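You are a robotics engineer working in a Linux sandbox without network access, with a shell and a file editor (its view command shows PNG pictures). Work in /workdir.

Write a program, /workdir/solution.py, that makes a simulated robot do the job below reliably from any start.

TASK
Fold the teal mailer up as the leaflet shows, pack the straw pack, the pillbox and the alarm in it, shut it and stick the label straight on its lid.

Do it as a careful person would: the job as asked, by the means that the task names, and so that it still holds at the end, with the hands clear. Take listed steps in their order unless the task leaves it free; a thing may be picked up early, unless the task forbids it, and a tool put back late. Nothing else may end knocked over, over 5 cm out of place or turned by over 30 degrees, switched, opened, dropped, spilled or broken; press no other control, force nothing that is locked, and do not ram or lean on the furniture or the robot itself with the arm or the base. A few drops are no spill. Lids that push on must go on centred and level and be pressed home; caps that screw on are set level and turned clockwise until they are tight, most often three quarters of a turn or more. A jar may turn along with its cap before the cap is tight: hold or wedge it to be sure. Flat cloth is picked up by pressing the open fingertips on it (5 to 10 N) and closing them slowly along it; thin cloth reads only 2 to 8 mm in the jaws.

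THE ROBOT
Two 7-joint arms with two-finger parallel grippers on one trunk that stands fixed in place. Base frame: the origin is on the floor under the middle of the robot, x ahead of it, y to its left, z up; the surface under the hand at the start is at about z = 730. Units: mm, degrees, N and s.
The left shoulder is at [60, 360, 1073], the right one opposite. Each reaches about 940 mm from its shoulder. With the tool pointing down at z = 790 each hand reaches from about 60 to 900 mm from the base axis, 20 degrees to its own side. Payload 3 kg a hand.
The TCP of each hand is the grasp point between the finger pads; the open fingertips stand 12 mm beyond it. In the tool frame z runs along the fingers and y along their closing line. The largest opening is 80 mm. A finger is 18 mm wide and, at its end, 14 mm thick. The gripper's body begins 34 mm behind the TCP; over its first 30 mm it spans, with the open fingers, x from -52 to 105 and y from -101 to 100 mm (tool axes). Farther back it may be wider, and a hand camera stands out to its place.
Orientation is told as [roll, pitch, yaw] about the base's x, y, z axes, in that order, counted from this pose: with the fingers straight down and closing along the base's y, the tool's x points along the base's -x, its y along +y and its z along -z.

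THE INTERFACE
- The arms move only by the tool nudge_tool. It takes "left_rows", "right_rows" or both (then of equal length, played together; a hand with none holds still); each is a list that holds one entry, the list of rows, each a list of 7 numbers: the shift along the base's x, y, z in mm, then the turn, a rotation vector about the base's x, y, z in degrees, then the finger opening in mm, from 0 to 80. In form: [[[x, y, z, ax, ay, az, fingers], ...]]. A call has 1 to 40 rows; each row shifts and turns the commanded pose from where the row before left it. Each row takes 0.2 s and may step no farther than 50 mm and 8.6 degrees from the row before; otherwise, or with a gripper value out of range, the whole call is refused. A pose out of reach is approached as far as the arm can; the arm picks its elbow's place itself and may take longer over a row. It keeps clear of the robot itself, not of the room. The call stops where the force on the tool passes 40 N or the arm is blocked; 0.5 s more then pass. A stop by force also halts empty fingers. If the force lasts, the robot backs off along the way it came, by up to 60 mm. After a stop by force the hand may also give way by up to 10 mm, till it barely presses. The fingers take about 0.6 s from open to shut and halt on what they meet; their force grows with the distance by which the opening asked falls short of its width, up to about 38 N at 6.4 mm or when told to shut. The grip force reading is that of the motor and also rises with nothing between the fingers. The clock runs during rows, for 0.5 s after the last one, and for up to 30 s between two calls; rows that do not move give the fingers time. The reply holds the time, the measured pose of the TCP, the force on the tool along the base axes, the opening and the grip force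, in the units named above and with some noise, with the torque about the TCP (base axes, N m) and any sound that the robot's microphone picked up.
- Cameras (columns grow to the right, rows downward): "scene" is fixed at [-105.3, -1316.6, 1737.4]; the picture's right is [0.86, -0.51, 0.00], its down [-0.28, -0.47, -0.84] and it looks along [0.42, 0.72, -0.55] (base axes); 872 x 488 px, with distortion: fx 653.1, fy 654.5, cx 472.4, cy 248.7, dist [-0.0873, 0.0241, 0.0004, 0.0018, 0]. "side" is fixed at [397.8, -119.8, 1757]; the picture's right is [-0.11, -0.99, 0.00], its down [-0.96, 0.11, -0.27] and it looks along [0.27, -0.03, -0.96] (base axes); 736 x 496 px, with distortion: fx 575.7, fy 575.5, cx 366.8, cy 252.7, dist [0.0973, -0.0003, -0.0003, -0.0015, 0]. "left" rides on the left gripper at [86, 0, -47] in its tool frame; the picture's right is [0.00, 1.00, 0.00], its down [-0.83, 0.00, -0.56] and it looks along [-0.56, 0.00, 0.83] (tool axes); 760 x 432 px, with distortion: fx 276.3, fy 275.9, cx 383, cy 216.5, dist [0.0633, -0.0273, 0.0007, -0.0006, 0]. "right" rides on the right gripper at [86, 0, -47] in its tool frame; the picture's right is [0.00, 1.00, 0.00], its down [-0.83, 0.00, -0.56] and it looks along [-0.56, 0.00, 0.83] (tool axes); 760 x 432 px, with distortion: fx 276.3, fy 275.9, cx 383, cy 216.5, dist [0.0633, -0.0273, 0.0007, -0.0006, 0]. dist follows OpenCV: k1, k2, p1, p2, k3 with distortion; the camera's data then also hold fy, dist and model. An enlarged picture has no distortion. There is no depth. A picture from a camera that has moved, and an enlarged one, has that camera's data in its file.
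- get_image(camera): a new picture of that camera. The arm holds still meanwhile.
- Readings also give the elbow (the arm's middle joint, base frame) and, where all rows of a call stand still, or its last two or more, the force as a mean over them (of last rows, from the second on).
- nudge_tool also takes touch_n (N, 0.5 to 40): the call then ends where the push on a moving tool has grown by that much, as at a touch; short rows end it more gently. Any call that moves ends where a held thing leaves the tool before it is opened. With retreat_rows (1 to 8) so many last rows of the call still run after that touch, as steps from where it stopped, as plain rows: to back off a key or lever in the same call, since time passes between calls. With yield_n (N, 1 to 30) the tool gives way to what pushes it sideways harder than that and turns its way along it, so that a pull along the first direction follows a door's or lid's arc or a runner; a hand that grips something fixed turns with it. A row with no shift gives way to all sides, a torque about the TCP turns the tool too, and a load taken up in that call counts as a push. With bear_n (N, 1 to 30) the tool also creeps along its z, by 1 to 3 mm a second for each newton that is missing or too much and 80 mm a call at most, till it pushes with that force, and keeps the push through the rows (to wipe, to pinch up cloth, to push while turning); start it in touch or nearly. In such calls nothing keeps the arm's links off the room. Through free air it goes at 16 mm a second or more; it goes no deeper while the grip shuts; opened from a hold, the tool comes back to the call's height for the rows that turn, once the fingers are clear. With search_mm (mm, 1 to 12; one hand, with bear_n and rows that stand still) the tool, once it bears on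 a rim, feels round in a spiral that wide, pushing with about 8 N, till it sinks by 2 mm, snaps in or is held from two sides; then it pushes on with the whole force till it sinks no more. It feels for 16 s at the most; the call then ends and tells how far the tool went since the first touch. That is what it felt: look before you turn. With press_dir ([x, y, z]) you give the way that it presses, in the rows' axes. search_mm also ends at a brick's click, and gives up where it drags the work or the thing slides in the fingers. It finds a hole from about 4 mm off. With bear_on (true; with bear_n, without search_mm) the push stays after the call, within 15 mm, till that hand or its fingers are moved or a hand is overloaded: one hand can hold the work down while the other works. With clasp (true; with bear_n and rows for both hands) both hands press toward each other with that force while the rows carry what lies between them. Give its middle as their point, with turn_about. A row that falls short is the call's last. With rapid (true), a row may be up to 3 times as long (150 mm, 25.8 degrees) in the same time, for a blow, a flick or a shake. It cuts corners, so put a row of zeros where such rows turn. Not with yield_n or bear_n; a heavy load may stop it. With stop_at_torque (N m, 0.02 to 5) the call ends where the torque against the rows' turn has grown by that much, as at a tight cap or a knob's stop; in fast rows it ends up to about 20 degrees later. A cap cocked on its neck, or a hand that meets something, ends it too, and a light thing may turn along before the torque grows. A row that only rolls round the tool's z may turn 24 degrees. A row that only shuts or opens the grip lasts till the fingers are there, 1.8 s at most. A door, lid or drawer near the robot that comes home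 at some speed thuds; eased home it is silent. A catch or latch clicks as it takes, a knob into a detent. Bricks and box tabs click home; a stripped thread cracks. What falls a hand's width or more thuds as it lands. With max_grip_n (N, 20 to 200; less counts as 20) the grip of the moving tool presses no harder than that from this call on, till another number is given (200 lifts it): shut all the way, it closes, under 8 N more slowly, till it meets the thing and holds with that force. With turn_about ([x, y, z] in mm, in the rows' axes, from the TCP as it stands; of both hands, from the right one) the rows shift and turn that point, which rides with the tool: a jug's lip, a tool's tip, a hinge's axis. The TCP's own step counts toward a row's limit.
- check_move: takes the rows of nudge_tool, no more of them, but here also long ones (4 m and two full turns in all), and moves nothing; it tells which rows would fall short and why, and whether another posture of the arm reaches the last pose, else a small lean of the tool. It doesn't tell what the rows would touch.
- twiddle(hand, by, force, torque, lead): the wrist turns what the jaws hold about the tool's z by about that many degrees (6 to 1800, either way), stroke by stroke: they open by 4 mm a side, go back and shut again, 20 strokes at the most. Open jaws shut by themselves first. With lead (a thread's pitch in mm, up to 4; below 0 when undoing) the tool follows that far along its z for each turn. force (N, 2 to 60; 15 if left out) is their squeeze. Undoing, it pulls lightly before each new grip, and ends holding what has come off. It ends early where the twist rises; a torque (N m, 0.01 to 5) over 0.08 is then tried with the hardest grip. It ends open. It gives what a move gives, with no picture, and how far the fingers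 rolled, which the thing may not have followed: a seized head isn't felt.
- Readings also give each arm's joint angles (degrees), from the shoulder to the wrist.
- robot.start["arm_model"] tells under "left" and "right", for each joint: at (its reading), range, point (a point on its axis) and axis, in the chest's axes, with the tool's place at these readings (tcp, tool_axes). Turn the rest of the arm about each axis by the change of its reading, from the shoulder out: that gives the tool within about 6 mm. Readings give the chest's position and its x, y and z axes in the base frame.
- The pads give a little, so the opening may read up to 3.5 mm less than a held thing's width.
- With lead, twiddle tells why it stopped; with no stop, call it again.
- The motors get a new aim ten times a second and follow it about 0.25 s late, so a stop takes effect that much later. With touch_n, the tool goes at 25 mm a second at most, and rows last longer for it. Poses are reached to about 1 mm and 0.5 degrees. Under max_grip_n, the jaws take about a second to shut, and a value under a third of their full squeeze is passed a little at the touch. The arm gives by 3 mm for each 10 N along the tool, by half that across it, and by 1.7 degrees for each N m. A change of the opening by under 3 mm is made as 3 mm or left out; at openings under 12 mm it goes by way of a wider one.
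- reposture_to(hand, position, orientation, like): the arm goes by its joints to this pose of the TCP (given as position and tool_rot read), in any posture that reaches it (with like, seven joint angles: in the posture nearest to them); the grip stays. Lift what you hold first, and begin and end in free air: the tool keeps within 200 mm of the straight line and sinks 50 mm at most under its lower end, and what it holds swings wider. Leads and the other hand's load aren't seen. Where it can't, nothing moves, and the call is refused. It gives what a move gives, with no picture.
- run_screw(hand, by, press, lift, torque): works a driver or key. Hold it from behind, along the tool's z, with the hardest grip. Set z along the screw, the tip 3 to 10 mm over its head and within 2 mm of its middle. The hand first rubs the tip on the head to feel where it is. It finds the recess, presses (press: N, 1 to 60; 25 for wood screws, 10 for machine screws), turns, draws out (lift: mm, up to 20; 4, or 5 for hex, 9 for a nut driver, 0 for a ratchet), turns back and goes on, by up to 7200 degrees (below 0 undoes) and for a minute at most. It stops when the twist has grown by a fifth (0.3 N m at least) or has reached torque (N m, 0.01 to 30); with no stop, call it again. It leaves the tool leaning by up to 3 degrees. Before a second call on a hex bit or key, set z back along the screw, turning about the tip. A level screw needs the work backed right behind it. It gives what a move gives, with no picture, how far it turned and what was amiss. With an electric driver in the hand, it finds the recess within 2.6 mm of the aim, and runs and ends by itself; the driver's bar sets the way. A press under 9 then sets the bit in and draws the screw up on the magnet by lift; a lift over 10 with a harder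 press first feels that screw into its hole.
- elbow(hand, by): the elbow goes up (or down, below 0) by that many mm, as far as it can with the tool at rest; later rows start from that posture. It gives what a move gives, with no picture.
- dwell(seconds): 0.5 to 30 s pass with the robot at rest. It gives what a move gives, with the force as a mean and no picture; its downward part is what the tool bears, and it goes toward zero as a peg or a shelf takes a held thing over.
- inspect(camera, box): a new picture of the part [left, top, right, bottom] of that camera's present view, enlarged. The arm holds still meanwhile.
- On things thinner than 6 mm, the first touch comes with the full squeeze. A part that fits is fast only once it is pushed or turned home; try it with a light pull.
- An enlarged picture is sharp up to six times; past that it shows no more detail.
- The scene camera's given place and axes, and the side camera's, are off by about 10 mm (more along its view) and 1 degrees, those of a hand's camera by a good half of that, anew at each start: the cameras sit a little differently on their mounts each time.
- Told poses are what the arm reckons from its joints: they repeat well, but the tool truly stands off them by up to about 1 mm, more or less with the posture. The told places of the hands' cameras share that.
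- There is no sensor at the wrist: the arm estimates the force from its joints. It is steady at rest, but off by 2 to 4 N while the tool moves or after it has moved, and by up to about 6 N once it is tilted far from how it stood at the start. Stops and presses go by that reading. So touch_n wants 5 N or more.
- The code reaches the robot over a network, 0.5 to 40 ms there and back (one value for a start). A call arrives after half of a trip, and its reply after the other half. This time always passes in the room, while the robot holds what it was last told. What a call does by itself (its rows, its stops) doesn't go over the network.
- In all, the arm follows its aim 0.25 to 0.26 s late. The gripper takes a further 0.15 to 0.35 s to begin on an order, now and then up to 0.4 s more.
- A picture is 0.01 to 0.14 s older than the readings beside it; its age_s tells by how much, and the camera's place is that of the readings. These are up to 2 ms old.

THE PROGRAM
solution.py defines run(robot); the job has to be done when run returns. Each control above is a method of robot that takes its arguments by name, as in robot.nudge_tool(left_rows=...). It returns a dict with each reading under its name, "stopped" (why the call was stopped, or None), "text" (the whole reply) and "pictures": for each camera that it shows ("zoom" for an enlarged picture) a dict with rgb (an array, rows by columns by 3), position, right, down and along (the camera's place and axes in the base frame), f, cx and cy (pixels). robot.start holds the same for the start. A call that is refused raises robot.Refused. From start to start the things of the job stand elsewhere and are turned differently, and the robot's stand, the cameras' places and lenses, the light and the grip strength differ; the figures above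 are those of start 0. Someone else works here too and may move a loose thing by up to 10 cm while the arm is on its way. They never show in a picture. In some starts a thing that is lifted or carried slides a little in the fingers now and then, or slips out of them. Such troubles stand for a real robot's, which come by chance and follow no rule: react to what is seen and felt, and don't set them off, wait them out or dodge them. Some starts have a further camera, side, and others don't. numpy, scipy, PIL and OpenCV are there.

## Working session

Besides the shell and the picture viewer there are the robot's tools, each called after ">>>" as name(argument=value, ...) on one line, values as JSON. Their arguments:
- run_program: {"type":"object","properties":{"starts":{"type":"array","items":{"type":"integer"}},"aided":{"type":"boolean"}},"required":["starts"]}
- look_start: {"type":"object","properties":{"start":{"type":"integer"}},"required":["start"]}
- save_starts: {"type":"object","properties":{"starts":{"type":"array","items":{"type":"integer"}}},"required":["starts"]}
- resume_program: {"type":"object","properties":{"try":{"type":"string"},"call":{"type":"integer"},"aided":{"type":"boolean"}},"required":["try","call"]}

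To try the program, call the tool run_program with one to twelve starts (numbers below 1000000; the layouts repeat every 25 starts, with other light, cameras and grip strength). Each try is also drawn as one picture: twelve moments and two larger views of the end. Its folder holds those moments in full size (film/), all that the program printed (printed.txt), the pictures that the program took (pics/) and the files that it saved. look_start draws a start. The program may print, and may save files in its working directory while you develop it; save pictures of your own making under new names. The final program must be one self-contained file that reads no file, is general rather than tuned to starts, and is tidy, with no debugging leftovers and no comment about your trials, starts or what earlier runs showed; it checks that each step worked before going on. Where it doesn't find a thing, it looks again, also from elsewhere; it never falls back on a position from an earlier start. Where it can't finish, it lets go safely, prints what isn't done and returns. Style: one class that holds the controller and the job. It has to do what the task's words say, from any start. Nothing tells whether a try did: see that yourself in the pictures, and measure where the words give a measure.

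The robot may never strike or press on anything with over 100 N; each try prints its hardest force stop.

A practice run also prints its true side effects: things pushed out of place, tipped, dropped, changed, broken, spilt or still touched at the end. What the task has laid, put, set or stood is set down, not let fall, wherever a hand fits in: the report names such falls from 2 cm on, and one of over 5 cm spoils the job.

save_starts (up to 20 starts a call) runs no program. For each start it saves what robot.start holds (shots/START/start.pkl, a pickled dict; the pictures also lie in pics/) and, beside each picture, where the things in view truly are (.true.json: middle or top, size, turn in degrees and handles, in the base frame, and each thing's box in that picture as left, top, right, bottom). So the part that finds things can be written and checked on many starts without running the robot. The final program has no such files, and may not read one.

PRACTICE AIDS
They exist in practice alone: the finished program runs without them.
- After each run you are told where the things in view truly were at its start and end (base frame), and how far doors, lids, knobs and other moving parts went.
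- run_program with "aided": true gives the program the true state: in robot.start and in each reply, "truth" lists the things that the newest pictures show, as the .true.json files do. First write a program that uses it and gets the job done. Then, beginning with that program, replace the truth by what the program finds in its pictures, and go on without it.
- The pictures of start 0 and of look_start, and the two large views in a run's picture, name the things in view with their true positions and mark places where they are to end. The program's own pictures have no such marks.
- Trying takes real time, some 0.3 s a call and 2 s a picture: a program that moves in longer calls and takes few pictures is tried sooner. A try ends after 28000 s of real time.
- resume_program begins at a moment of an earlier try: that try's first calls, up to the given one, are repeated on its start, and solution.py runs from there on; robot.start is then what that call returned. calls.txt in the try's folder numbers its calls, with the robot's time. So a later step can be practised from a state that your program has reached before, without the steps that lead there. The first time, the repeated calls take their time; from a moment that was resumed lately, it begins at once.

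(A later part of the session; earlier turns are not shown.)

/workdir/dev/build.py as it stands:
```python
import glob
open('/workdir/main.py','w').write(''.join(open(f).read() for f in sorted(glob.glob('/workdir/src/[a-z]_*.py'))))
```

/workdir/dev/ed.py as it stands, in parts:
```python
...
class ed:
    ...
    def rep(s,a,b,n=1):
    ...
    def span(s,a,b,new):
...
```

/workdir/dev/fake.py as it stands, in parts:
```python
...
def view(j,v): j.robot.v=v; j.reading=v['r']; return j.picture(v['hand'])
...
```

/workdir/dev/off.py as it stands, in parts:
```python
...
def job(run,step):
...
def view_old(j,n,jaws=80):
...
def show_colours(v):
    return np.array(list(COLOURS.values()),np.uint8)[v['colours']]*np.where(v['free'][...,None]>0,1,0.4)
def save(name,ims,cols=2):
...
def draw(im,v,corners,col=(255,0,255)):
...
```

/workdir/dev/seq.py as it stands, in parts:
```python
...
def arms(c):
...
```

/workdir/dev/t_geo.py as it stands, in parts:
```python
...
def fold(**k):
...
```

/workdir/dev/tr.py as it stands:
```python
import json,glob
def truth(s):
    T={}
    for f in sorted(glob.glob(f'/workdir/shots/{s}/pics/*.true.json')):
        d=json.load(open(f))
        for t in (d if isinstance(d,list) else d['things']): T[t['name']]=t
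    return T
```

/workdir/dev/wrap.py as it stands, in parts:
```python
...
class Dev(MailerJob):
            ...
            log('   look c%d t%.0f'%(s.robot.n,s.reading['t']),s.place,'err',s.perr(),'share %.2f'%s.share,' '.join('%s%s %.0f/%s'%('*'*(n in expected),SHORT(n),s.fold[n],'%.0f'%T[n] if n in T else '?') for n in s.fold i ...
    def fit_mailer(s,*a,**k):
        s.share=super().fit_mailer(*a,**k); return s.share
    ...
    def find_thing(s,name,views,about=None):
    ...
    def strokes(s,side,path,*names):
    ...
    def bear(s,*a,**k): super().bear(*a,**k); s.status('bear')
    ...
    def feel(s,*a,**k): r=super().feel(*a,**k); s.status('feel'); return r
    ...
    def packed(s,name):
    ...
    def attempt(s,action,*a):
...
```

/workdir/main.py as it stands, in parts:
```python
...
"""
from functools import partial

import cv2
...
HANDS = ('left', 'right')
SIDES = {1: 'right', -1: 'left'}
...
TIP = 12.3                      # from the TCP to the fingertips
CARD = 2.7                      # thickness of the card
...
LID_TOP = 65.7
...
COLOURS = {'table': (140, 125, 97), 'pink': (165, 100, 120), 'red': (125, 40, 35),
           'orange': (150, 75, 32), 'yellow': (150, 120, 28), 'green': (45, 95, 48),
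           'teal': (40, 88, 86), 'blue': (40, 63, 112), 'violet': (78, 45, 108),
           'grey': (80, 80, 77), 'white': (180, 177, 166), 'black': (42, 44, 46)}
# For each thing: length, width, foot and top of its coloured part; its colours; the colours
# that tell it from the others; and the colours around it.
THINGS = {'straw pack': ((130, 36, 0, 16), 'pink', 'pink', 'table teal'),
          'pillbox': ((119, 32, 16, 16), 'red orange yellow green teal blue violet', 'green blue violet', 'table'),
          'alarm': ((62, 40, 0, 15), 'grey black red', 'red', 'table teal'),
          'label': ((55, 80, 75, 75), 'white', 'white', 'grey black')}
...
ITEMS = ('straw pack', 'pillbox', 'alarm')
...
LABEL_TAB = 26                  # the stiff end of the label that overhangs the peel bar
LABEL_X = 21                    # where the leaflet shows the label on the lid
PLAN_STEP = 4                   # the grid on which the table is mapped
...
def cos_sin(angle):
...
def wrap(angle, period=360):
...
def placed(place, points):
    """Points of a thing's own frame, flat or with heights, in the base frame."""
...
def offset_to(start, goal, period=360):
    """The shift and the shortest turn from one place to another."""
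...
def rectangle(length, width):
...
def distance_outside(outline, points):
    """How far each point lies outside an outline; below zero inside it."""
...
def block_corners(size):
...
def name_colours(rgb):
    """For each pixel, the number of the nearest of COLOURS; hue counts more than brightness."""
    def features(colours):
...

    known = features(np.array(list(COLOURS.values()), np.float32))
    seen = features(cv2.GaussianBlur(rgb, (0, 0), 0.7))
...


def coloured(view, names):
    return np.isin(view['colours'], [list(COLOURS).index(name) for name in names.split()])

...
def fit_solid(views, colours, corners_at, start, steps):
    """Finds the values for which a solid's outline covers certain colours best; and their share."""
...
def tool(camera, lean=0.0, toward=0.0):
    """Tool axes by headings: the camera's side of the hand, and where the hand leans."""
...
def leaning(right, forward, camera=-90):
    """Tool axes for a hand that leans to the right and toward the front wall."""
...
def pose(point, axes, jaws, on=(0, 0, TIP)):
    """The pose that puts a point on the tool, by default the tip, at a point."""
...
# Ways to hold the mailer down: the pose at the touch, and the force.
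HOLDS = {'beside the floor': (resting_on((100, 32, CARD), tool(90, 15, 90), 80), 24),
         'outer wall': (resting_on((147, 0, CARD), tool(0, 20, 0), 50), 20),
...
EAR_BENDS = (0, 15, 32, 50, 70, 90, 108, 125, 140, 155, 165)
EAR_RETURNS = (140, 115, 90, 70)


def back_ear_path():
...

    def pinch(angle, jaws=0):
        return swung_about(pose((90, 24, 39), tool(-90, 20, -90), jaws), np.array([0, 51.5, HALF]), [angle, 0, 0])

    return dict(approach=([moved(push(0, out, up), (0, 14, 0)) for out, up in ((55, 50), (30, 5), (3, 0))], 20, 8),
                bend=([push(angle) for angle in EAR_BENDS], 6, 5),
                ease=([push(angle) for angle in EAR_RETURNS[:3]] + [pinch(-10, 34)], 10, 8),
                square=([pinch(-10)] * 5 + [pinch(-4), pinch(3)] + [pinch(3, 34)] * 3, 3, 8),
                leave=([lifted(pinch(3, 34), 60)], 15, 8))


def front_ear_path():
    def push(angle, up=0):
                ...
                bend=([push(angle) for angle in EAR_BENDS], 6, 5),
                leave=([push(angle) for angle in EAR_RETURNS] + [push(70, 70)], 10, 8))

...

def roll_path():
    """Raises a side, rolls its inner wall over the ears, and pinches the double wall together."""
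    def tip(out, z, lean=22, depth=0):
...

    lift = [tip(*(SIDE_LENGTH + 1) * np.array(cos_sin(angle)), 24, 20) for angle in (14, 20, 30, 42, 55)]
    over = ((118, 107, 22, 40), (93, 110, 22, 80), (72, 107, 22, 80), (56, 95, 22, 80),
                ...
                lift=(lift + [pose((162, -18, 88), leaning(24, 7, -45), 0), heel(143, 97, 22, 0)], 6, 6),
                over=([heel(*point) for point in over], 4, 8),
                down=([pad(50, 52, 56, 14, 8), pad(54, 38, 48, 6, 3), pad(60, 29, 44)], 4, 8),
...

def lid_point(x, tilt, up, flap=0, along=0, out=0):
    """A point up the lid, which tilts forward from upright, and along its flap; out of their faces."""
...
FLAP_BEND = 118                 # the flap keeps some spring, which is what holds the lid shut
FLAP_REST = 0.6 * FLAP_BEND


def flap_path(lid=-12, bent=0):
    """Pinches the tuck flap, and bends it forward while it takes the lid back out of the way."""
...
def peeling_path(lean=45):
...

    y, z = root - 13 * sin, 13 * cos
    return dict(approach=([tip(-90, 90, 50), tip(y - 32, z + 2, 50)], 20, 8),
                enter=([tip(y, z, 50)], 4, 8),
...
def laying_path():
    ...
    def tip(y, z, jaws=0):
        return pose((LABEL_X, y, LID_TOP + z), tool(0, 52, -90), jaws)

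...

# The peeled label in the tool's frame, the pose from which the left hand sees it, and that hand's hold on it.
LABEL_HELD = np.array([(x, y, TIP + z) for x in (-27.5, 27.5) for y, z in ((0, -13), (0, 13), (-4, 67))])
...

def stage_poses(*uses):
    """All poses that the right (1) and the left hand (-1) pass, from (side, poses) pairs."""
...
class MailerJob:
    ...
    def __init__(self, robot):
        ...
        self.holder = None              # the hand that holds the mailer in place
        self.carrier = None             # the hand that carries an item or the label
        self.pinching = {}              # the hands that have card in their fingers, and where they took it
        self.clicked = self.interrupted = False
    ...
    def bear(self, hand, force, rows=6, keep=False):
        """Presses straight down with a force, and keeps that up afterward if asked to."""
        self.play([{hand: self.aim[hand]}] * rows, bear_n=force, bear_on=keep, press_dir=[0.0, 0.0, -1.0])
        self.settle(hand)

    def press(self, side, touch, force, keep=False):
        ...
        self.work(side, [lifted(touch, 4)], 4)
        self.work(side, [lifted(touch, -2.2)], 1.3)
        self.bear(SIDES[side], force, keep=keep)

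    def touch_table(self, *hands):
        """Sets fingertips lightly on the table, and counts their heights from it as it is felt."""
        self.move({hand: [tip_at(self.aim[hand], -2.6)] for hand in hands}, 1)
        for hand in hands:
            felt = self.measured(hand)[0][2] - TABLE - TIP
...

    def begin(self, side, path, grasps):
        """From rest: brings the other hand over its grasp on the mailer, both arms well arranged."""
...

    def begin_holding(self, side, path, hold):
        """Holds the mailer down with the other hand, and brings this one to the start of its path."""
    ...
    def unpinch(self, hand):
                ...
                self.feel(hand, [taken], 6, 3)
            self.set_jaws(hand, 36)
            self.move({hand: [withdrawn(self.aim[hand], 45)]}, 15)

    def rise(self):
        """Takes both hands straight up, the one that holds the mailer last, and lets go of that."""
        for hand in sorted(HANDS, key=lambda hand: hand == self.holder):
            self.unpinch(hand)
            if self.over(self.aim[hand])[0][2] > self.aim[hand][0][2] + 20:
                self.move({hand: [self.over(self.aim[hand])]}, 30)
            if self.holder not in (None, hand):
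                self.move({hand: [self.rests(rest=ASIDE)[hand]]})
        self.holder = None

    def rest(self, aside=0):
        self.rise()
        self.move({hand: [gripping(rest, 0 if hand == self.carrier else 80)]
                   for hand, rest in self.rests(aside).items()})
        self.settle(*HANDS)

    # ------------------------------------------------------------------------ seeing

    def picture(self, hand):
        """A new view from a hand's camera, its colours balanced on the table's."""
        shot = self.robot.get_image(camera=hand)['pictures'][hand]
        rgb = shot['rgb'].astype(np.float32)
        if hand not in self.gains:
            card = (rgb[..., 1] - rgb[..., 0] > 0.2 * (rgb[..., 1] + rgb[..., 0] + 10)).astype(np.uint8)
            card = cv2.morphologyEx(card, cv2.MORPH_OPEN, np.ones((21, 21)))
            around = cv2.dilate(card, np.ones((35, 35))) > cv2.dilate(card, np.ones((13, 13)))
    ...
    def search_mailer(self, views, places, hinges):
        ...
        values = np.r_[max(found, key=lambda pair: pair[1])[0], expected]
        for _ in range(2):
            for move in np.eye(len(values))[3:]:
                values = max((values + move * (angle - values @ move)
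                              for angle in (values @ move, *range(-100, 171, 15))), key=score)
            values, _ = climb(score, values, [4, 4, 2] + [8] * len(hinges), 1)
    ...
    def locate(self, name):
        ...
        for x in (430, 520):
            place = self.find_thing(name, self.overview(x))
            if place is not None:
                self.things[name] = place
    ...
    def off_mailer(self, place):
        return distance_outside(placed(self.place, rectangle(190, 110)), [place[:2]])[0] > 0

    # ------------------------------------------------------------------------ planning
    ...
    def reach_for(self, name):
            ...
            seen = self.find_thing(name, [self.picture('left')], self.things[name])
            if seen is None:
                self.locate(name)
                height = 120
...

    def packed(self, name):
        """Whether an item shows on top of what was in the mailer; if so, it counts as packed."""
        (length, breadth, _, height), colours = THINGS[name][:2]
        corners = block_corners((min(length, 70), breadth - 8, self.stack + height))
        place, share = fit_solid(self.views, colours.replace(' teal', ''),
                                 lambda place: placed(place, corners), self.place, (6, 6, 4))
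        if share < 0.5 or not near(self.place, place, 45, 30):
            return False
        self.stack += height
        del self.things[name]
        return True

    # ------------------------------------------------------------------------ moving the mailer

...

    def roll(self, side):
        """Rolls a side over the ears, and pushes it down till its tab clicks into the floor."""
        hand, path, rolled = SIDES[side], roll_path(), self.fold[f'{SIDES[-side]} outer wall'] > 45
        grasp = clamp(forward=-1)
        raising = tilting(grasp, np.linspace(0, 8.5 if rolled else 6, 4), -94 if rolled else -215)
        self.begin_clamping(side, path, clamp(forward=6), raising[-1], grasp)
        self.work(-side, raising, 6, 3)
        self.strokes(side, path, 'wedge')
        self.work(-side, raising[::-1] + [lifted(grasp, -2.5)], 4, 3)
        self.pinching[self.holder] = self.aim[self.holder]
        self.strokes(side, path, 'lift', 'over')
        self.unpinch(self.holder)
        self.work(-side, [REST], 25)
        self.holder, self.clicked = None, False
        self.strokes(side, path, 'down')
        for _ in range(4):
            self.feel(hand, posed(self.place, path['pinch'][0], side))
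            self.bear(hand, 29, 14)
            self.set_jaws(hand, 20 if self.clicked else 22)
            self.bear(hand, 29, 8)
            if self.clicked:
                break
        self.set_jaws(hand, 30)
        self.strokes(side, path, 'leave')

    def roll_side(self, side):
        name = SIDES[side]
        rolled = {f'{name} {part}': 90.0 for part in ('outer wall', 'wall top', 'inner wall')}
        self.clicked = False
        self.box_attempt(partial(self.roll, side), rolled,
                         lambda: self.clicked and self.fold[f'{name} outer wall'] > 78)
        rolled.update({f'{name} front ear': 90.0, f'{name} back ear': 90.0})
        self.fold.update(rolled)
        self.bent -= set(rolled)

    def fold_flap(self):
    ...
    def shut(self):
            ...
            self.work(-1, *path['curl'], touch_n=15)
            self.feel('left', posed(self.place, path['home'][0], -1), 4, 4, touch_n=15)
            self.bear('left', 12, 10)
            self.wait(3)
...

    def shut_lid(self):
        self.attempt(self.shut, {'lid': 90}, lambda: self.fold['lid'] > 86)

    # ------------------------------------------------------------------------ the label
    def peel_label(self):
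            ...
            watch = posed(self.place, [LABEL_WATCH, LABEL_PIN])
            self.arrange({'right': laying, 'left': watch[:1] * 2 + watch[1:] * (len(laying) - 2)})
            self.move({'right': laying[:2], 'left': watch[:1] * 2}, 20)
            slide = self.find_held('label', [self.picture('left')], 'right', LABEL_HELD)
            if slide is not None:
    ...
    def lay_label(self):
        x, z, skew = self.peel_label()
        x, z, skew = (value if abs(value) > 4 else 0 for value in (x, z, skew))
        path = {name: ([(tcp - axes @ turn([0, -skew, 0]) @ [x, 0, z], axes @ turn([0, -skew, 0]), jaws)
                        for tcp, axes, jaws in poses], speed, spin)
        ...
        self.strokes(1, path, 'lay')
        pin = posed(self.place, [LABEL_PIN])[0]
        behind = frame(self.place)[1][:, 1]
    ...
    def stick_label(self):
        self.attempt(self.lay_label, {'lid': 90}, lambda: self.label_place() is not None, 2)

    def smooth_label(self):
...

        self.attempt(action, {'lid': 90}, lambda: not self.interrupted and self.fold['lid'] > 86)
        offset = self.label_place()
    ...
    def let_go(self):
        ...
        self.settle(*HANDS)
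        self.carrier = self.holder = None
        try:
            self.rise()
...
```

View /tmp/a.png

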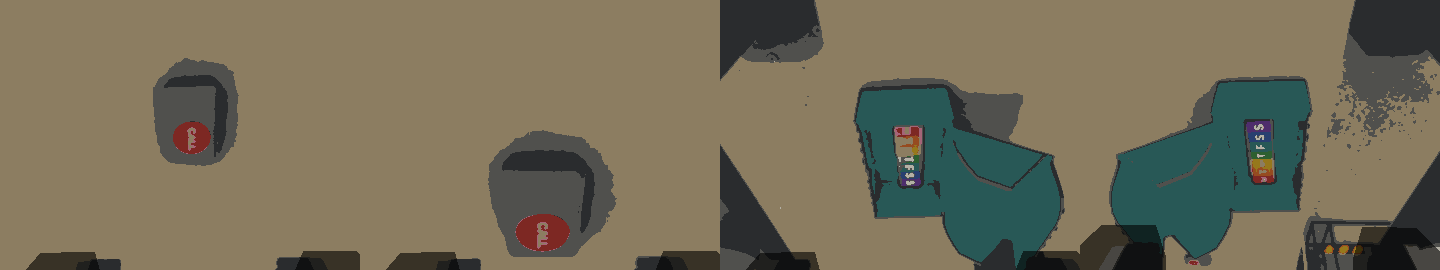

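```bash
cd /workdir; cat dev/t_find.py | head -40; cat dev/ed.py; cat dev/dry.py | head -80; ls runs | tail -30 | tr '\n' ' '
```

```text
from fake import *
ims=[]
for s in sorted(glob.glob('/workdir/runs/061_start*')):
    V=pickle.load(open(s+'/views.pkl','rb')); j=job(); j.mounts,j.gains,j.place=pickle.load(open(s+'/cal.pkl','rb')); T=V[0]['truth']; t0=time.time()
    vs=[view(j,v) for v in V]; j.edge=j.find_edge(vs[:2]); L=j.find_leaflet(vs[:6]); out=[]
    def err(p,n,T,per=180):
        if p is None: return 'None'
        if n not in T: return '?'
        t=T[n]; e=p-[*t['centre'][:2],t['yaw']]; e[2]=wrap(e[2],360 if n=='label' else 180); return f'{e}{j.best:.2f}'
    for n in ITEMS+('label',):
        out.append(err(j.find_thing(n,vs[:2]),n,T))
        for v,w in zip(V,vs):
            if v['tag']==n: out.append(err(j.find_thing(n,[w]),n,v['truth']))
    print(s[-3:],j.edge,L-[j.edge,0,0],*out,'%.1fs'%(time.time()-t0))
    if s[-3:] in('100','114','116'):
        for v in(vs[1],vs[3]):
            ims+=[draw(j,v,[project(v,placed(L,LEAFLET)),project(v,np.array([[j.edge,y,730] for y in range(-500,500,50)]))])]
        ims.append(np.array(list(COLOURS.values()),'u1')[vs[1]['colours']][:,:,::-1])
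tile(ims,3,560)
"""edit helper: with ed('e_move') as f: f.rep(a,b); f.span(start,end,new)"""
class ed:
    def __init__(s,n): s.p=f'/workdir/src/{n}.py' if '/' not in n else n; s.s=open(s.p).read()
    def __enter__(s): return s
    def __exit__(s,t,*a):
        if t is None: open(s.p,'w').write(s.s)
    def rep(s,a,b,n=1):
        assert s.s.count(a)==n,(s.s.count(a),a); s.s=s.s.replace(a,b)
    def span(s,a,b,new):
        assert s.s.count(a)==1,(s.s.count(a),a); i=s.s.index(a); j=s.s.index(b,i+1) if b else len(s.s); s.s=s.s[:i]+new+s.s[j:]
"""kinematic dry run: python dry.py layouts..."""
import sys,pickle,time,numpy as np; sys.path.insert(0,'/workdir'); sys.path.insert(0,'/workdir/dev')
if __name__=='__main__' and len(sys.argv)>1 and sys.argv[1]=='b': exec(open('/workdir/dev/build.py').read()); sys.argv.pop(1)
from main import *; import main
from tr import truth
np.set_printoptions(precision=0,suppress=True,linewidth=200)
# edge,left,leaflet
ENV={0:(428,436,(928,-96,-100)),1:(382,586,(920,96,-93)),2:(428,486,(960,-56,-101)),3:(334,584,(848,96,-98)),4:(334,434,(788,-264,-86)),5:(384,638,(860,8,-92)),
6:(284,560,(745,-10,-72)),7:(334,500,(830,-140,-95)),8:(432,560,(900,60,-83)),9:(334,560,(830,20,-102)),10:(432,586,(944,-8,-86)),11:(432,560,(950,100,-88)),12:(384,534,(892,-72,-86)),
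13:(334,600,(810,50,-95)),14:(430,486,(920,36,-87)),15:(384,480,(890,-30,-72)),16:(284,634,(788,104,-108)),17:(284,430,(790,-60,-82)),18:(384,480,(895,-90,-90)),19:(334,480,(840,-220,-97)),
20:(334,634,(868,144,-78)),21:(334,560,(860,-40,-100)),22:(430,434,(928,-56,-96)),23:(284,560,(770,-20,-85)),24:(384,400,(885,-140,-86))}
class Refused(Exception): pass
class Kin:
    Refused=Refused
    def __init__(s,n):
        s.start=pickle.load(open(f'/workdir/shots/{n}/start.pkl','rb')); s.arms={h:arm_model(s.start,h) for h in HANDS}; s.q={h:np.array(s.start[h+'_joint angles'],float) for h in HANDS}
        s.g={h:80. for h in HANDS}; s.t=0; s.cmd={h:s.pose(h)[:2] for h in HANDS}; s.worst={}; s.job=None; s.width=0
    def pose(s,h):
        _,_,t,r=forward(s.arms[h],s.q[h][None]); return t[0],r[0],s.g[h]
    def reply(s):
        r={'stopped':None,'text':'click','t':s.t}
        for h in HANDS:
            t,R,g=s.pose(h); r[h+'_position']=t; r[h+'_tool_rot']=Rotation.from_matrix(R@TOOL_DOWN).as_euler('xyz',degrees=True); r[h+'_gripper_width']=max(g,s.width if h=='left' else 0); r[h+'_joint angles']=s.q[h]; r[h+'_grasp_force']=0
        return r
    def low(s,k,v): s.worst[k]=min(s.worst.get(k,1e9),v)
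    def check(s):
        j=s.job; P={h:s.pose(h) for h in HANDS}; B={h:arm_balls(s.arms[h],s.q[h]) for h in HANDS}
        s.low('arms',arm_gap(B['left'],B['right']))
        t,R,_=P['right']; pts=np.vstack([lo+(hi-lo)*GRID for lo,hi in HAND_BOXES[:4]])@R.T+t; s.low('hands',box_gap(HAND_BOXES[:4],[P['left']],pts))
        M=mailer_points(j.place,j.fold)
        for h in HANDS:
            s.low('room '+h[0],joint_room(s.arms[h],s.q[h])); s.low('reach '+h[0],-overreach(s.arms[h],[P[h]]))
            s.low('fix '+h[0],min(box_gap(HAND_BOXES,[P[h]],j.fixtures),(cdist(B[h][:8],j.fixtures).min(1)-BALL_RADII[:8]).min()))
            s.low('link '+h[0],min((cdist(B[h][:8],M).min(1)-BALL_RADII[:8]).min(),(B[h][:8,2]-TABLE-BALL_RADII[:8]).min()))
            I=[j.item_points(n) for n in j.loose_items() if n!=j.target]
            if I: s.low('item '+h[0],box_gap(HAND_BOXES,[P[h]],np.vstack(I)))
    def nudge_tool(s,left_rows=None,right_rows=None,**k):
        rows={h:r[0] for h,r in(('left',left_rows),('right',right_rows)) if r}; n=len(next(iter(rows.values()))); assert 1<=n<=40,n
        for i in range(n):
            for h in rows:
                r=np.array(rows[h][i]); assert np.linalg.norm(r[:3])<=50 and np.linalg.norm(r[3:6])<=8.6 and 0<=r[6]<=80,r
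                t,R=s.cmd[h]; t=t+r[:3]; R=turn(r[3:6])@R; s.cmd[h]=(t,R); s.g[h]=r[6]
                q=follow(s.arms[h],s.q[h][None],[(t,R,0)])[-1]; s.q[h]=step_toward(s.arms[h],q,t,R)[0]
            s.t+=.2
            if i%2==0 or i==n-1: s.check()
        s.t+=.5; return s.reply()
    def dwell(s,seconds): s.t+=seconds; return s.reply()
    def reposture_to(s,hand,position,orientation,like):
        s.q[hand]=np.array(like); s.cmd[hand]=s.pose(hand)[:2]; s.t+=3; s.low('posture',0); s.check(); return s.reply()
GRID=np.indices((3,5,3)).reshape(3,-1).T/[2,4,2]
LIM={'arms':25,'hands':5,'room':5,'reach':-6,'fix':12,'link':15,'item':4,'posture':-1}
class Dry(MailerJob):
    target=None
    def survey(s):
        T=truth(s.n); P=lambda n:np.array([*T[n]['centre'][:2],T[n]['yaw']],float); s.place=P('teal mailer'); s.things={n:P(n) for n in THINGS}
        s.edge,s.left_edge,s.leaflet=ENV[s.n]; s.fixtures=np.vstack([leaflet_points(s.leaflet),block_points(feeder_of(s.things['label']),FEEDER)])
        s.overview(430); m=placed(s.place,(0,78))
        for over in (pose((130,0,TRAVEL),tool(0),0),pose((160,-30,TRAVEL),tool(45,10,-135),0)): s.move({h:posed((min(m[0],680),m[1],-90),[over],k) for k,h in SIDES.items()})
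    def picture(s,h): return None
    def look(s,expected=()):
        s.fold.update(expected); s.bent.update(expected); s.rest(); s.target=None
    def find_thing(s,n,v,about=None): return s.things[n]
    def find_held(s,*a): return np.zeros(3)
    def holds(s,w): return True
    def touch_table(s,*h): s.felt={k:0 for k in HANDS}
    def pick_up(s,n):
        s.target=n; r=super().pick_up(n)
        if r[2]>0: s.notes.append('grip %s %d'%(n[:5],r[2]))
        return r
    def set_down(s,n,p,*a): s.notes.append('park %s %s'%(n[:5],p)); super().set_down(n,p,*a)
    def push_blank(s,g): super().push_blank(g); s.notes.append('push %s'%s.place)
    def packed(s,n): s.stack+=16; del s.things[n]; return True
    def label_place(s): return np.zeros(3)
    def attempt(s,action,*a):
        def act():
            try: action()
            except RuntimeError as e: s.notes.append('ERR '+str(e)); raise
        super().attempt(act,*a)
def dry(n,last=99):
    k=Kin(n); j=Dry(k); j.n=n; k.job=j; j.notes=[]; t0=time.time(); out=[]
061_start101 061_start102 061_start103 061_start104 061_start105 061_start110 061_start112 061_start114 061_start116 061_start120 061_start122 062_start125 062_start126 062_start127 062_start128 063_start1 063_start5 063_start7 063_start8 064_start1 065_start1 065_start5 065_start7 065_start8 066_start7 067_start1 067_start5 067_start7 067_start8 068_start7 
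```

```bash
cd /workdir/dev; cat > /tmp/e.py <<'EOF'
import sys; sys.path.insert(0,'/workdir/dev')
from ed import ed
with ed('a_head') as f:
    f.rep("from functools import partial\n","from contextlib import suppress\nfrom functools import partial\n")
    f.rep("""# For each thing: length""","""PALETTE = [(name, np.multiply(colour, light)) for name, colour in COLOURS.items()
           for light in ((1, 0.45, 0.25) if name in ('table', 'teal') else (1,))]
# For each thing: length""")
    f.rep("the number of the nearest of COLOURS;","the number of the nearest in PALETTE;")
    f.rep("np.array(list(COLOURS.values()), np.float32))","np.array([colour for _, colour in PALETTE], np.float32))")
    f.rep("""    return np.isin(view['colours'], [list(COLOURS).index(name) for name in names.split()])""",
          """    return np.array([name in names.split() for name, _ in PALETTE])[view['colours']]""")
    f.rep("LABEL_X = 21 ","LABEL_GRIP = 17                 # how much of that the fingers take\nLABEL_X = 21 ")
with ed('c_paths') as f:
    f.rep("resting_on((100, 32, CARD), tool(90, 15, 90), 80)","resting_on((100, 21, CARD), tool(90, 21, 90), 80)")
    f.span("    def pinch(angle, jaws=0):\n        return swung_about(pose((90, 24, 39)","def front_ear_path",
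"""    return dict(approach=([moved(push(0, out, up), (0, 14, 0)) for out, up in ((55, 50), (30, 5), (3, 0))], 20, 8),
                bend=([push(angle) for angle in EAR_BENDS], 6, 5),
                leave=([push(140, -6), push(118, -12), push(104, -14, 6), push(104, -14, 70)], 10, 8))


""")
    f.rep("EAR_RETURNS = (140, 115, 90, 70)\n","")
    f.rep("leave=([push(angle) for angle in EAR_RETURNS] + [push(70, 70)], 10, 8))","leave=([push(angle) for angle in (140, 115, 90, 70)] + [push(70, 70)], 10, 8))")
    f.rep('''def roll_path():
    """Raises a side, rolls its inner wall over the ears, and pinches the double wall together."""''',
'''def roll_path(raised=0):
    """Raises a side unless it is raised already, rolls its inner wall over the ears, and pinches
    the double wall together."""''')
    f.rep("""    lift = [tip(*(SIDE_LENGTH""","""    def outer_pad(x, z):
        return pose((x, -22, z), leaning(22, 11), 80, (0, -40, TIP))

    ending = dict(down=([pad(50, 52, 56, 14, 8), pad(54, 38, 48, 6, 3), pad(60, 29, 44)], 4, 8),
                  pinch=([pad(70, 26, 28), pad(78, 25, 20)] + [pad(85.3, 25, 8)] * 5, 4, 8),
                  leave=([pad(72, 100, 36, 0, 10), pose((190, -40, 130), tool(-60), 36)], 15, 8))
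    if raised:
        x, z = np.array([118, -8]) + 63 * np.array(cos_sin(raised))
        return dict(approach=([outer_pad(x + 15, 130), outer_pad(x, min(z, 45))], 20, 8),
                    over=([outer_pad(118, 45), outer_pad(102, 45)], 4, 8), **ending)
    lift = [tip(*(SIDE_LENGTH""")
    f.span("                over=([heel(*point) for point in over], 4, 8),","def lid_point","                over=([heel(*point) for point in over], 4, 8), **ending)\n\n\n")
    f.rep("    y, z = root - 13 * sin, 13 * cos\n","    y, z = root - (LABEL_TAB - LABEL_GRIP) * sin, (LABEL_TAB - LABEL_GRIP) * cos\n")
    f.rep("        return pose((LABEL_X, y, LID_TOP + z), tool(0, 52, -90), jaws)","        return pose((LABEL_X, y, LID_TOP + z), tool(0, 52, -90), jaws, (0, 0, TIP - 4))")
    f.span("# The peeled label in the tool's frame","def stage_poses",
"""# The peeled label in the tool's frame; the left hand's hold on it, and the pose from which that hand sees it.
LABEL_HELD = np.array([(x, y, TIP - LABEL_GRIP + z) for x in (-27.5, 27.5) for y, z in ((0, 0), (0, 26), (7, 80))])
LABEL_PIN = resting_on((LABEL_X, 32, LID_TOP), tool(90, 32, 90), 0)
LABEL_WATCH = moved(LABEL_PIN, (0, 58, 80))


""")
with ed('e_move') as f:
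    f.rep('''        self.play([{hand: self.aim[hand]}] * rows, bear_n=force, bear_on=keep, press_dir=[0.0, 0.0, -1.0])
        self.settle(hand)
''','''        for _ in range(3):
            stopped = self.play([{hand: self.aim[hand]}] * rows, bear_n=force, bear_on=keep,
                                press_dir=[0.0, 0.0, -1.0])
            self.settle(hand)
            if not stopped:
                return
''')
    f.rep('''        self.work(side, [lifted(touch, -2.2)], 1.3)
''','''        self.feel(SIDES[side], posed(self.place, [lifted(touch, -2.2)], side), 1.3)
''')
    f.rep('''        self.move({hand: [tip_at(self.aim[hand], -2.6)] for hand in hands}, 1)
''','''        for _ in range(2):
            if not self.play(divided(self.aim, {hand: [tip_at(self.aim[hand], -2.6)] for hand in hands}, 1, 8)):
                break
''')
    f.span("    def begin(self, side, path, grasps):","    def begin_holding",'''    def way_out(self, hand, start):
        """The poses by which a hand rises clear of the mailer, drawing off toward its own side."""
        return [lifted(start, 45), moved(self.over(lifted(start, 45)), (0, -50 * self.arms[hand]['sign'], 0))]

    def begin(self, side, path, grasps):
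        """From rest: brings the other hand over its grasp on the mailer, both arms well arranged."""
        worker, self.holder = SIDES[side], SIDES[-side]
        rest, poses = self.rests(rest=ASIDE)[worker], posed(self.place, poses_of(path), side)
        poses = [self.over(poses[0]), *poses, self.over(poses[-1]), rest]
        grasps = posed(self.place, grasps, -side)
        way_in = self.way_out(self.holder, lifted(grasps[0], 15))[::-1]
        self.arrange({worker: [rest] * (len(grasps) + 2) + poses + [rest] * 2,
                      self.holder: way_in + grasps + grasps[-1:] * len(poses) + way_in[::-1]})
        self.move({worker: [rest] * 2, self.holder: way_in}, 35)

''')
    f.span("    def rise(self):",None,'''    def rise(self):
        """Takes both hands up clear of the mailer, the one that holds that last."""
        for hand in sorted(HANDS, key=lambda hand: hand == self.holder):
            self.unpinch(hand)
            if hand == self.holder:
                self.move({hand: self.way_out(hand, self.aim[hand])}, 30)
            elif self.over(self.aim[hand])[0][2] > self.aim[hand][0][2] + 20:
                self.move({hand: [self.over(self.aim[hand])]}, 30)
            if self.holder not in (None, hand):
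                self.move({hand: [self.rests(rest=ASIDE)[hand]]})
        self.holder = None

    def rest(self, aside=0):
        """Brings the hands to where they wait; draws them apart if they are in each other's way."""
        for _ in range(4):
            with suppress(RuntimeError):
                self.rise()
                self.move({hand: [gripping(rest, 0 if hand == self.carrier else 80)]
                           for hand, rest in self.rests(aside).items()})
                self.settle(*HANDS)
                return
            for hand in sorted(HANDS, key=lambda hand: hand == self.holder):
                self.feel(hand, [moved(self.aim[hand], (0, -45 * self.arms[hand]['sign'], 40))], 12)
        raise RuntimeError('the hands cannot be drawn back')
''')
with ed('f_see') as f:
    f.rep('''            place = self.find_thing(name, self.overview(x))
            if place is not None:''','''            place = self.find_thing(name, self.overview(x))
            if place is not None and self.off_mailer(place):''')
    f.rep('''        return distance_outside(placed(self.place, rectangle(190, 110)), [place[:2]])[0] > 0
''','''        """Whether a place lies outside the walls, as far as these stand."""
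        return (self.fold['back wall'] < 45
                or distance_outside(placed(self.place, rectangle(190, 110)), [place[:2]])[0] > 0)
''')
with ed('h_job') as f:
    f.rep("            if seen is None:\n                self.locate(name)","            if seen is None or not self.off_mailer(seen):\n                self.locate(name)")
    f.span("    def packed(self, name):","    # ------------------------------------------------------------------------ moving the mailer",'''    def packed(self, name):
        """Whether an item shows on top of what was in the mailer; if so, it counts as packed."""
        (length, breadth, _, height), colours = THINGS[name][:2]
        corners = block_corners((min(length, 70), breadth - 8, self.stack + height))
        place, share = fit_solid(self.views, colours.replace('teal', 'white').replace(' black', ''),
                                 lambda place: placed(place, corners), self.place, (12, 12, 8))
        if share < (0.55 if self.interrupted else 0.3) or self.off_mailer(place):
            return False
        self.stack += height
        del self.things[name]
        return True

''')
    f.span("    def roll(self, side):","    def roll_side",'''    def roll(self, side):
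        """Rolls a side over the ears, and pushes it down till its tab clicks into the floor."""
        hand, grasp, raised = SIDES[side], clamp(forward=-1), self.fold[f'{SIDES[side]} outer wall']
        path = roll_path(raised if raised > 25 else 0)
        if 'wedge' in path:
            rolled = self.fold[f'{SIDES[-side]} outer wall'] > 45
            raising = tilting(grasp, np.linspace(0, 8.5 if rolled else 6, 4), -94 if rolled else -215)
            self.begin_clamping(side, path, clamp(forward=6), raising[-1], grasp)
            self.work(-side, raising, 6, 3)
            self.strokes(side, path, 'wedge')
            self.work(-side, raising[::-1] + [lifted(grasp, -2.5)], 4, 3)
            self.pinching[self.holder] = self.aim[self.holder]
            self.strokes(side, path, 'lift')
        else:
            self.begin_clamping(side, path, grasp)
        self.strokes(side, path, 'over')
        self.unpinch(self.holder)
        self.work(-side, [REST], 25)
        self.holder, self.clicked = None, False
        self.pinching[hand] = self.aim[hand]
        self.strokes(side, path, 'down')
        for _ in range(4):
            self.feel(hand, posed(self.place, path['pinch'][0], side))
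            if self.measured(hand)[2] > 24:
                raise RuntimeError('the inner wall does not come down')
            self.bear(hand, 29, 14)
            self.set_jaws(hand, 20 if self.clicked else 22)
            self.bear(hand, 29, 8)
            if self.clicked:
                break
        self.set_jaws(hand, 30)
        del self.pinching[hand]
        self.strokes(side, path, 'leave')

''')
    f.rep('''            self.feel('left', posed(self.place, path['home'][0], -1), 4, 4, touch_n=15)
''','''            with suppress(RuntimeError):
                self.work(-1, *path['home'], touch_n=15)
''')
    f.rep("""        self.attempt(self.shut, {'lid': 90}, lambda: self.fold['lid'] > 86)
""","""        self.attempt(self.shut, SHUT, self.is_shut)
""")
    f.rep("""    def shut_lid(self):""","""    def is_shut(self):
        return self.fold['lid'] > 85 and self.fold['tuck flap'] > 80

    def shut_lid(self):""")
    f.rep("self.attempt(self.lay_label, {'lid': 90},","self.attempt(self.lay_label, SHUT,")
    f.rep("self.attempt(action, {'lid': 90}, lambda: not self.interrupted and self.fold['lid'] > 86)","self.attempt(action, SHUT, lambda: not self.interrupted and self.is_shut())")
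    f.rep("""        x, z, skew = (value if abs(value) > 4 else 0 for value in (x, z, skew))
""","")
    f.span("        pin = posed(self.place, [LABEL_PIN])[0]","    def label_place","""        pin, watch = posed(self.place, [LABEL_PIN, LABEL_WATCH])
        self.move({'left': [lifted(pin, 14)]}, 25)
        self.move({'left': [lifted(pin, -1)]}, 2)
        self.bear('left', 10, keep=True)
        self.carrier = None
        self.strokes(1, path, 'release', 'leave', 'away')
        self.shift('left', 10, 3)
        self.move({'left': [watch]}, 25)

""")
    f.rep("""            self.arrange({'right': laying, 'left': watch[:1] * 2 + watch[1:] * (len(laying) - 2)})
            self.move({'right': laying[:2], 'left': watch[:1] * 2}, 20)
""","""            watch.insert(0, lifted(watch[0], 80))
            self.arrange({'right': laying, 'left': watch + watch[-1:] * (len(laying) - 3)})
            self.move({'right': laying[:2], 'left': watch[:2]}, 20)
""")
    f.rep("""        try:
            self.rise()
        except (RuntimeError, self.robot.Refused) as trouble:""","""        try:
            if self.place is not None:
                self.rest()
        except (RuntimeError, self.robot.Refused) as trouble:""")
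    f.rep("        self.carrier = self.holder = None\n        try:","        self.carrier = None\n        try:")
with ed('e_move') as f:
    f.rep("            self.set_jaws(hand, 36)\n","            self.set_jaws(hand, min(80, self.measured(hand)[2] + 33))\n")
with ed('c_paths') as f:
    f.rep("def flap_path(","def flap_path(") 
    f.rep("FLAP_REST = 0.6 * FLAP_BEND\n","FLAP_REST = 0.6 * FLAP_BEND\nSHUT = {'lid': 90, 'tuck flap': 90}\n")
with ed('/workdir/dev/wrap.py') as f:
    f.rep("    def fit_mailer(s,*a,**k):","""    def picture(s,hand):
        v=super().picture(hand); rec={k:getattr(s,k) for k in('mounts','gains','place','fold','leaflet','stack','things','edge')}
        rec.update(call=s.robot.n,hand=hand,eye=v['told eye'],reading={k:x for k,x in s.reading.items() if k not in('pictures','truth','text')},truth=dict(s.robot.truth),by=[f.name for f in traceback.extract_stack()[-7:-1]])
        pickle.dump(rec,open('views.pkl','ab')); return v
    def fit_mailer(s,*a,**k):""")
EOF
python /tmp/e.py && python build.py && cat > t_x.py <<'EOF'
from off import *
import off
off.show_colours=lambda v: np.array([c for _,c in PALETTE])[v['colours']]*np.where(v['free'][...,None]>0,1,0.4)
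j=job('067_start5',15); T=j.truth['alarm']; tp=(*T['centre'][:2],T['yaw'])
for n in (499,501,503,505,507,509,511,513,528,530,532):
    v=view_old(j,n,58); p=j.find_thing('alarm',[v],np.array(tp)); print(n,None if p is None else offset_to((636,408,0),p,180))
ims=[off.show_colours(view_old(j,n,58)) for n in (501,408,539,540)]
save('/tmp/a.png',ims)
def share(j,name,views,stack):
    (length, breadth, _, height), colours = THINGS[name][:2]
    corners = block_corners((min(length, 70), breadth - 8, stack + height))
    p,s=fit_solid(views, colours.replace('teal', 'white').replace(' black', ''),lambda place: placed(place, corners), j.place, (12, 12, 8)); return '%s %.2f %s'%(name,s,j.off_mailer(p))
import re
pics=sorted(int(os.path.basename(p)[:3]) for p in glob.glob('/workdir/runs/067_start5/pics/*_left.png'))
print([p for p in pics if 340<p<420])
for n,st in((408,14),(492,15),(547,16)):
    j=job('067_start5',st); V=[view_old(j,n),view_old(j,n+1)]
    print(n,[share(j,name,V,2.7+16*i) for i,name in enumerate(ITEMS)])
EOF
python t_x.py
```

```text
499 [-0.5 -1.   2. ]
501 [-1.  0.  0.]
503 [-4. -1.  8.]
505 [-8.  0. -4.]
507 [-6. -4.  6.]
509 [-8. -2. -1.]
511 [-8.8 -1.   1. ]
513 None
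528 [-4.8 -0.5 -1. ]
530 [-8. -1. -1.]
532 [-7.  -1.8  0. ]
[347, 366, 371, 373, 379, 387, 391, 393, 400, 408, 412, 416, 419]
408 ['straw pack 0.06 False', 'pillbox 0.67 False', 'alarm 0.22 False']
492 ['straw pack 0.17 False', 'pillbox 0.66 False', 'alarm 0.17 False']
547 ['straw pack 0.06 False', 'pillbox 0.26 False', 'alarm 0.83 False']
```

View /tmp/a.png

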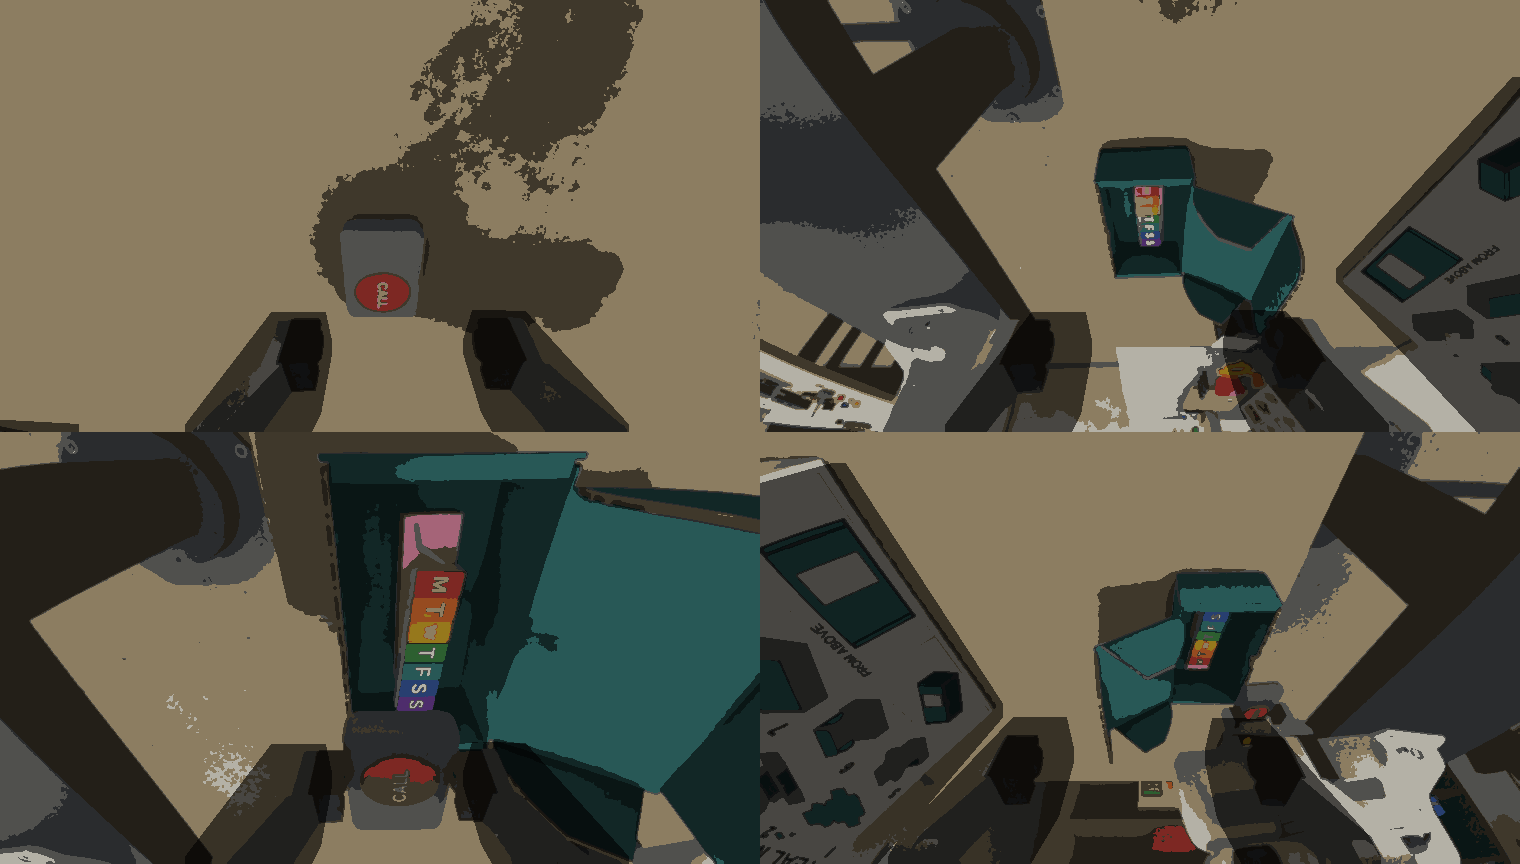

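```bash
cd /workdir/dev; python - <<'EOF'
from ed import ed
with ed('a_head') as f:
    f.rep("for light in ((1, 0.45, 0.25) if name in ('table', 'teal') else (1,))]","for light in ((1,) if name in ('grey', 'white', 'black') else (1, 0.5, 0.27))]")
EOF
python build.py; sed -i 's/^def show_colours.*/def show_colours(v):/; s/np.array(list(COLOURS.values()),np.uint8)\[v/np.array([c for _,c in PALETTE])[v/' off.py
cat > t_x.py <<'EOF'
from off import *
j=job('067_start5',15); T=j.truth['alarm']; tp=np.array((*T['centre'][:2],T['yaw'])); print(T)
ims=[]
for n in (499,501,503,505,507,509,511,513,528,530,532):
    v=view_old(j,n,58); p=j.find_thing('alarm',[v],tp); print(n,None if p is None else offset_to((636,408,0),p,180), j.measured(0)[0], j.measured(0)[1][:,2]*57)
    if n in (503,505,509,513,530):
        for im in (v['rgb'].clip(0,255).astype('u1').copy(),show_colours(v).astype('u1').copy()):
            draw(im,v,placed((636,408,0),block_corners(THINGS['alarm'][0])),(0,255,0))
            if p is not None: draw(im,v,placed(p,block_corners(THINGS['alarm'][0])))
            ims.append(im[130:,240:540])
save('/tmp/a.png',ims[::2]+ims[1::2],5)
EOF
python t_x.py
```

```text
{'name': 'alarm', 'centre': [636.0, 408.0, 737.0], 'size': [62.0, 40.0, 15.0], 'yaw': 0.0, 'tilt': 0, 'foot_top_z': [730.0, 745.0]}
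499 [-1.  -1.8 -2. ] [633.1 406.5 870.7] [  0.4  -0.2 -57. ]
501 [ 0.  -0.5  2.2] [623.4 413.3 791. ] [  0.2  -0.2 -57. ]
503 [-4. -1.  8.] [618.8 413.  790.9] [ -0.4  -0.1 -57. ]
505 [-8.  0. -4.] [642.5 415.  790.5] [ -0.4  -0.1 -57. ]
507 [-6. -4.  6.] [647.5 410.7 790.6] [ -0.2  -0.3 -57. ]
509 [-8.5 -0.5 -1. ] [642.6 418.4 790.7] [ -0.3  -0.  -57. ]
511 [-9.5 -1.   0. ] [644.7 406.9 790.4] [ -0.3  -0.2 -57. ]
513 None [649.3 411.3 790.3] [ -0.1   0.1 -57. ]
528 [-4.  -0.5  1. ] [629.6 406.5 870.2] [ -0.1   0.1 -57. ]
530 [-8.5 -2.   1. ] [642.9 410.7 790. ] [ -0.   0. -57.]
532 None [642.8 407.6 790.6] [  0.   -0.1 -57. ]
```

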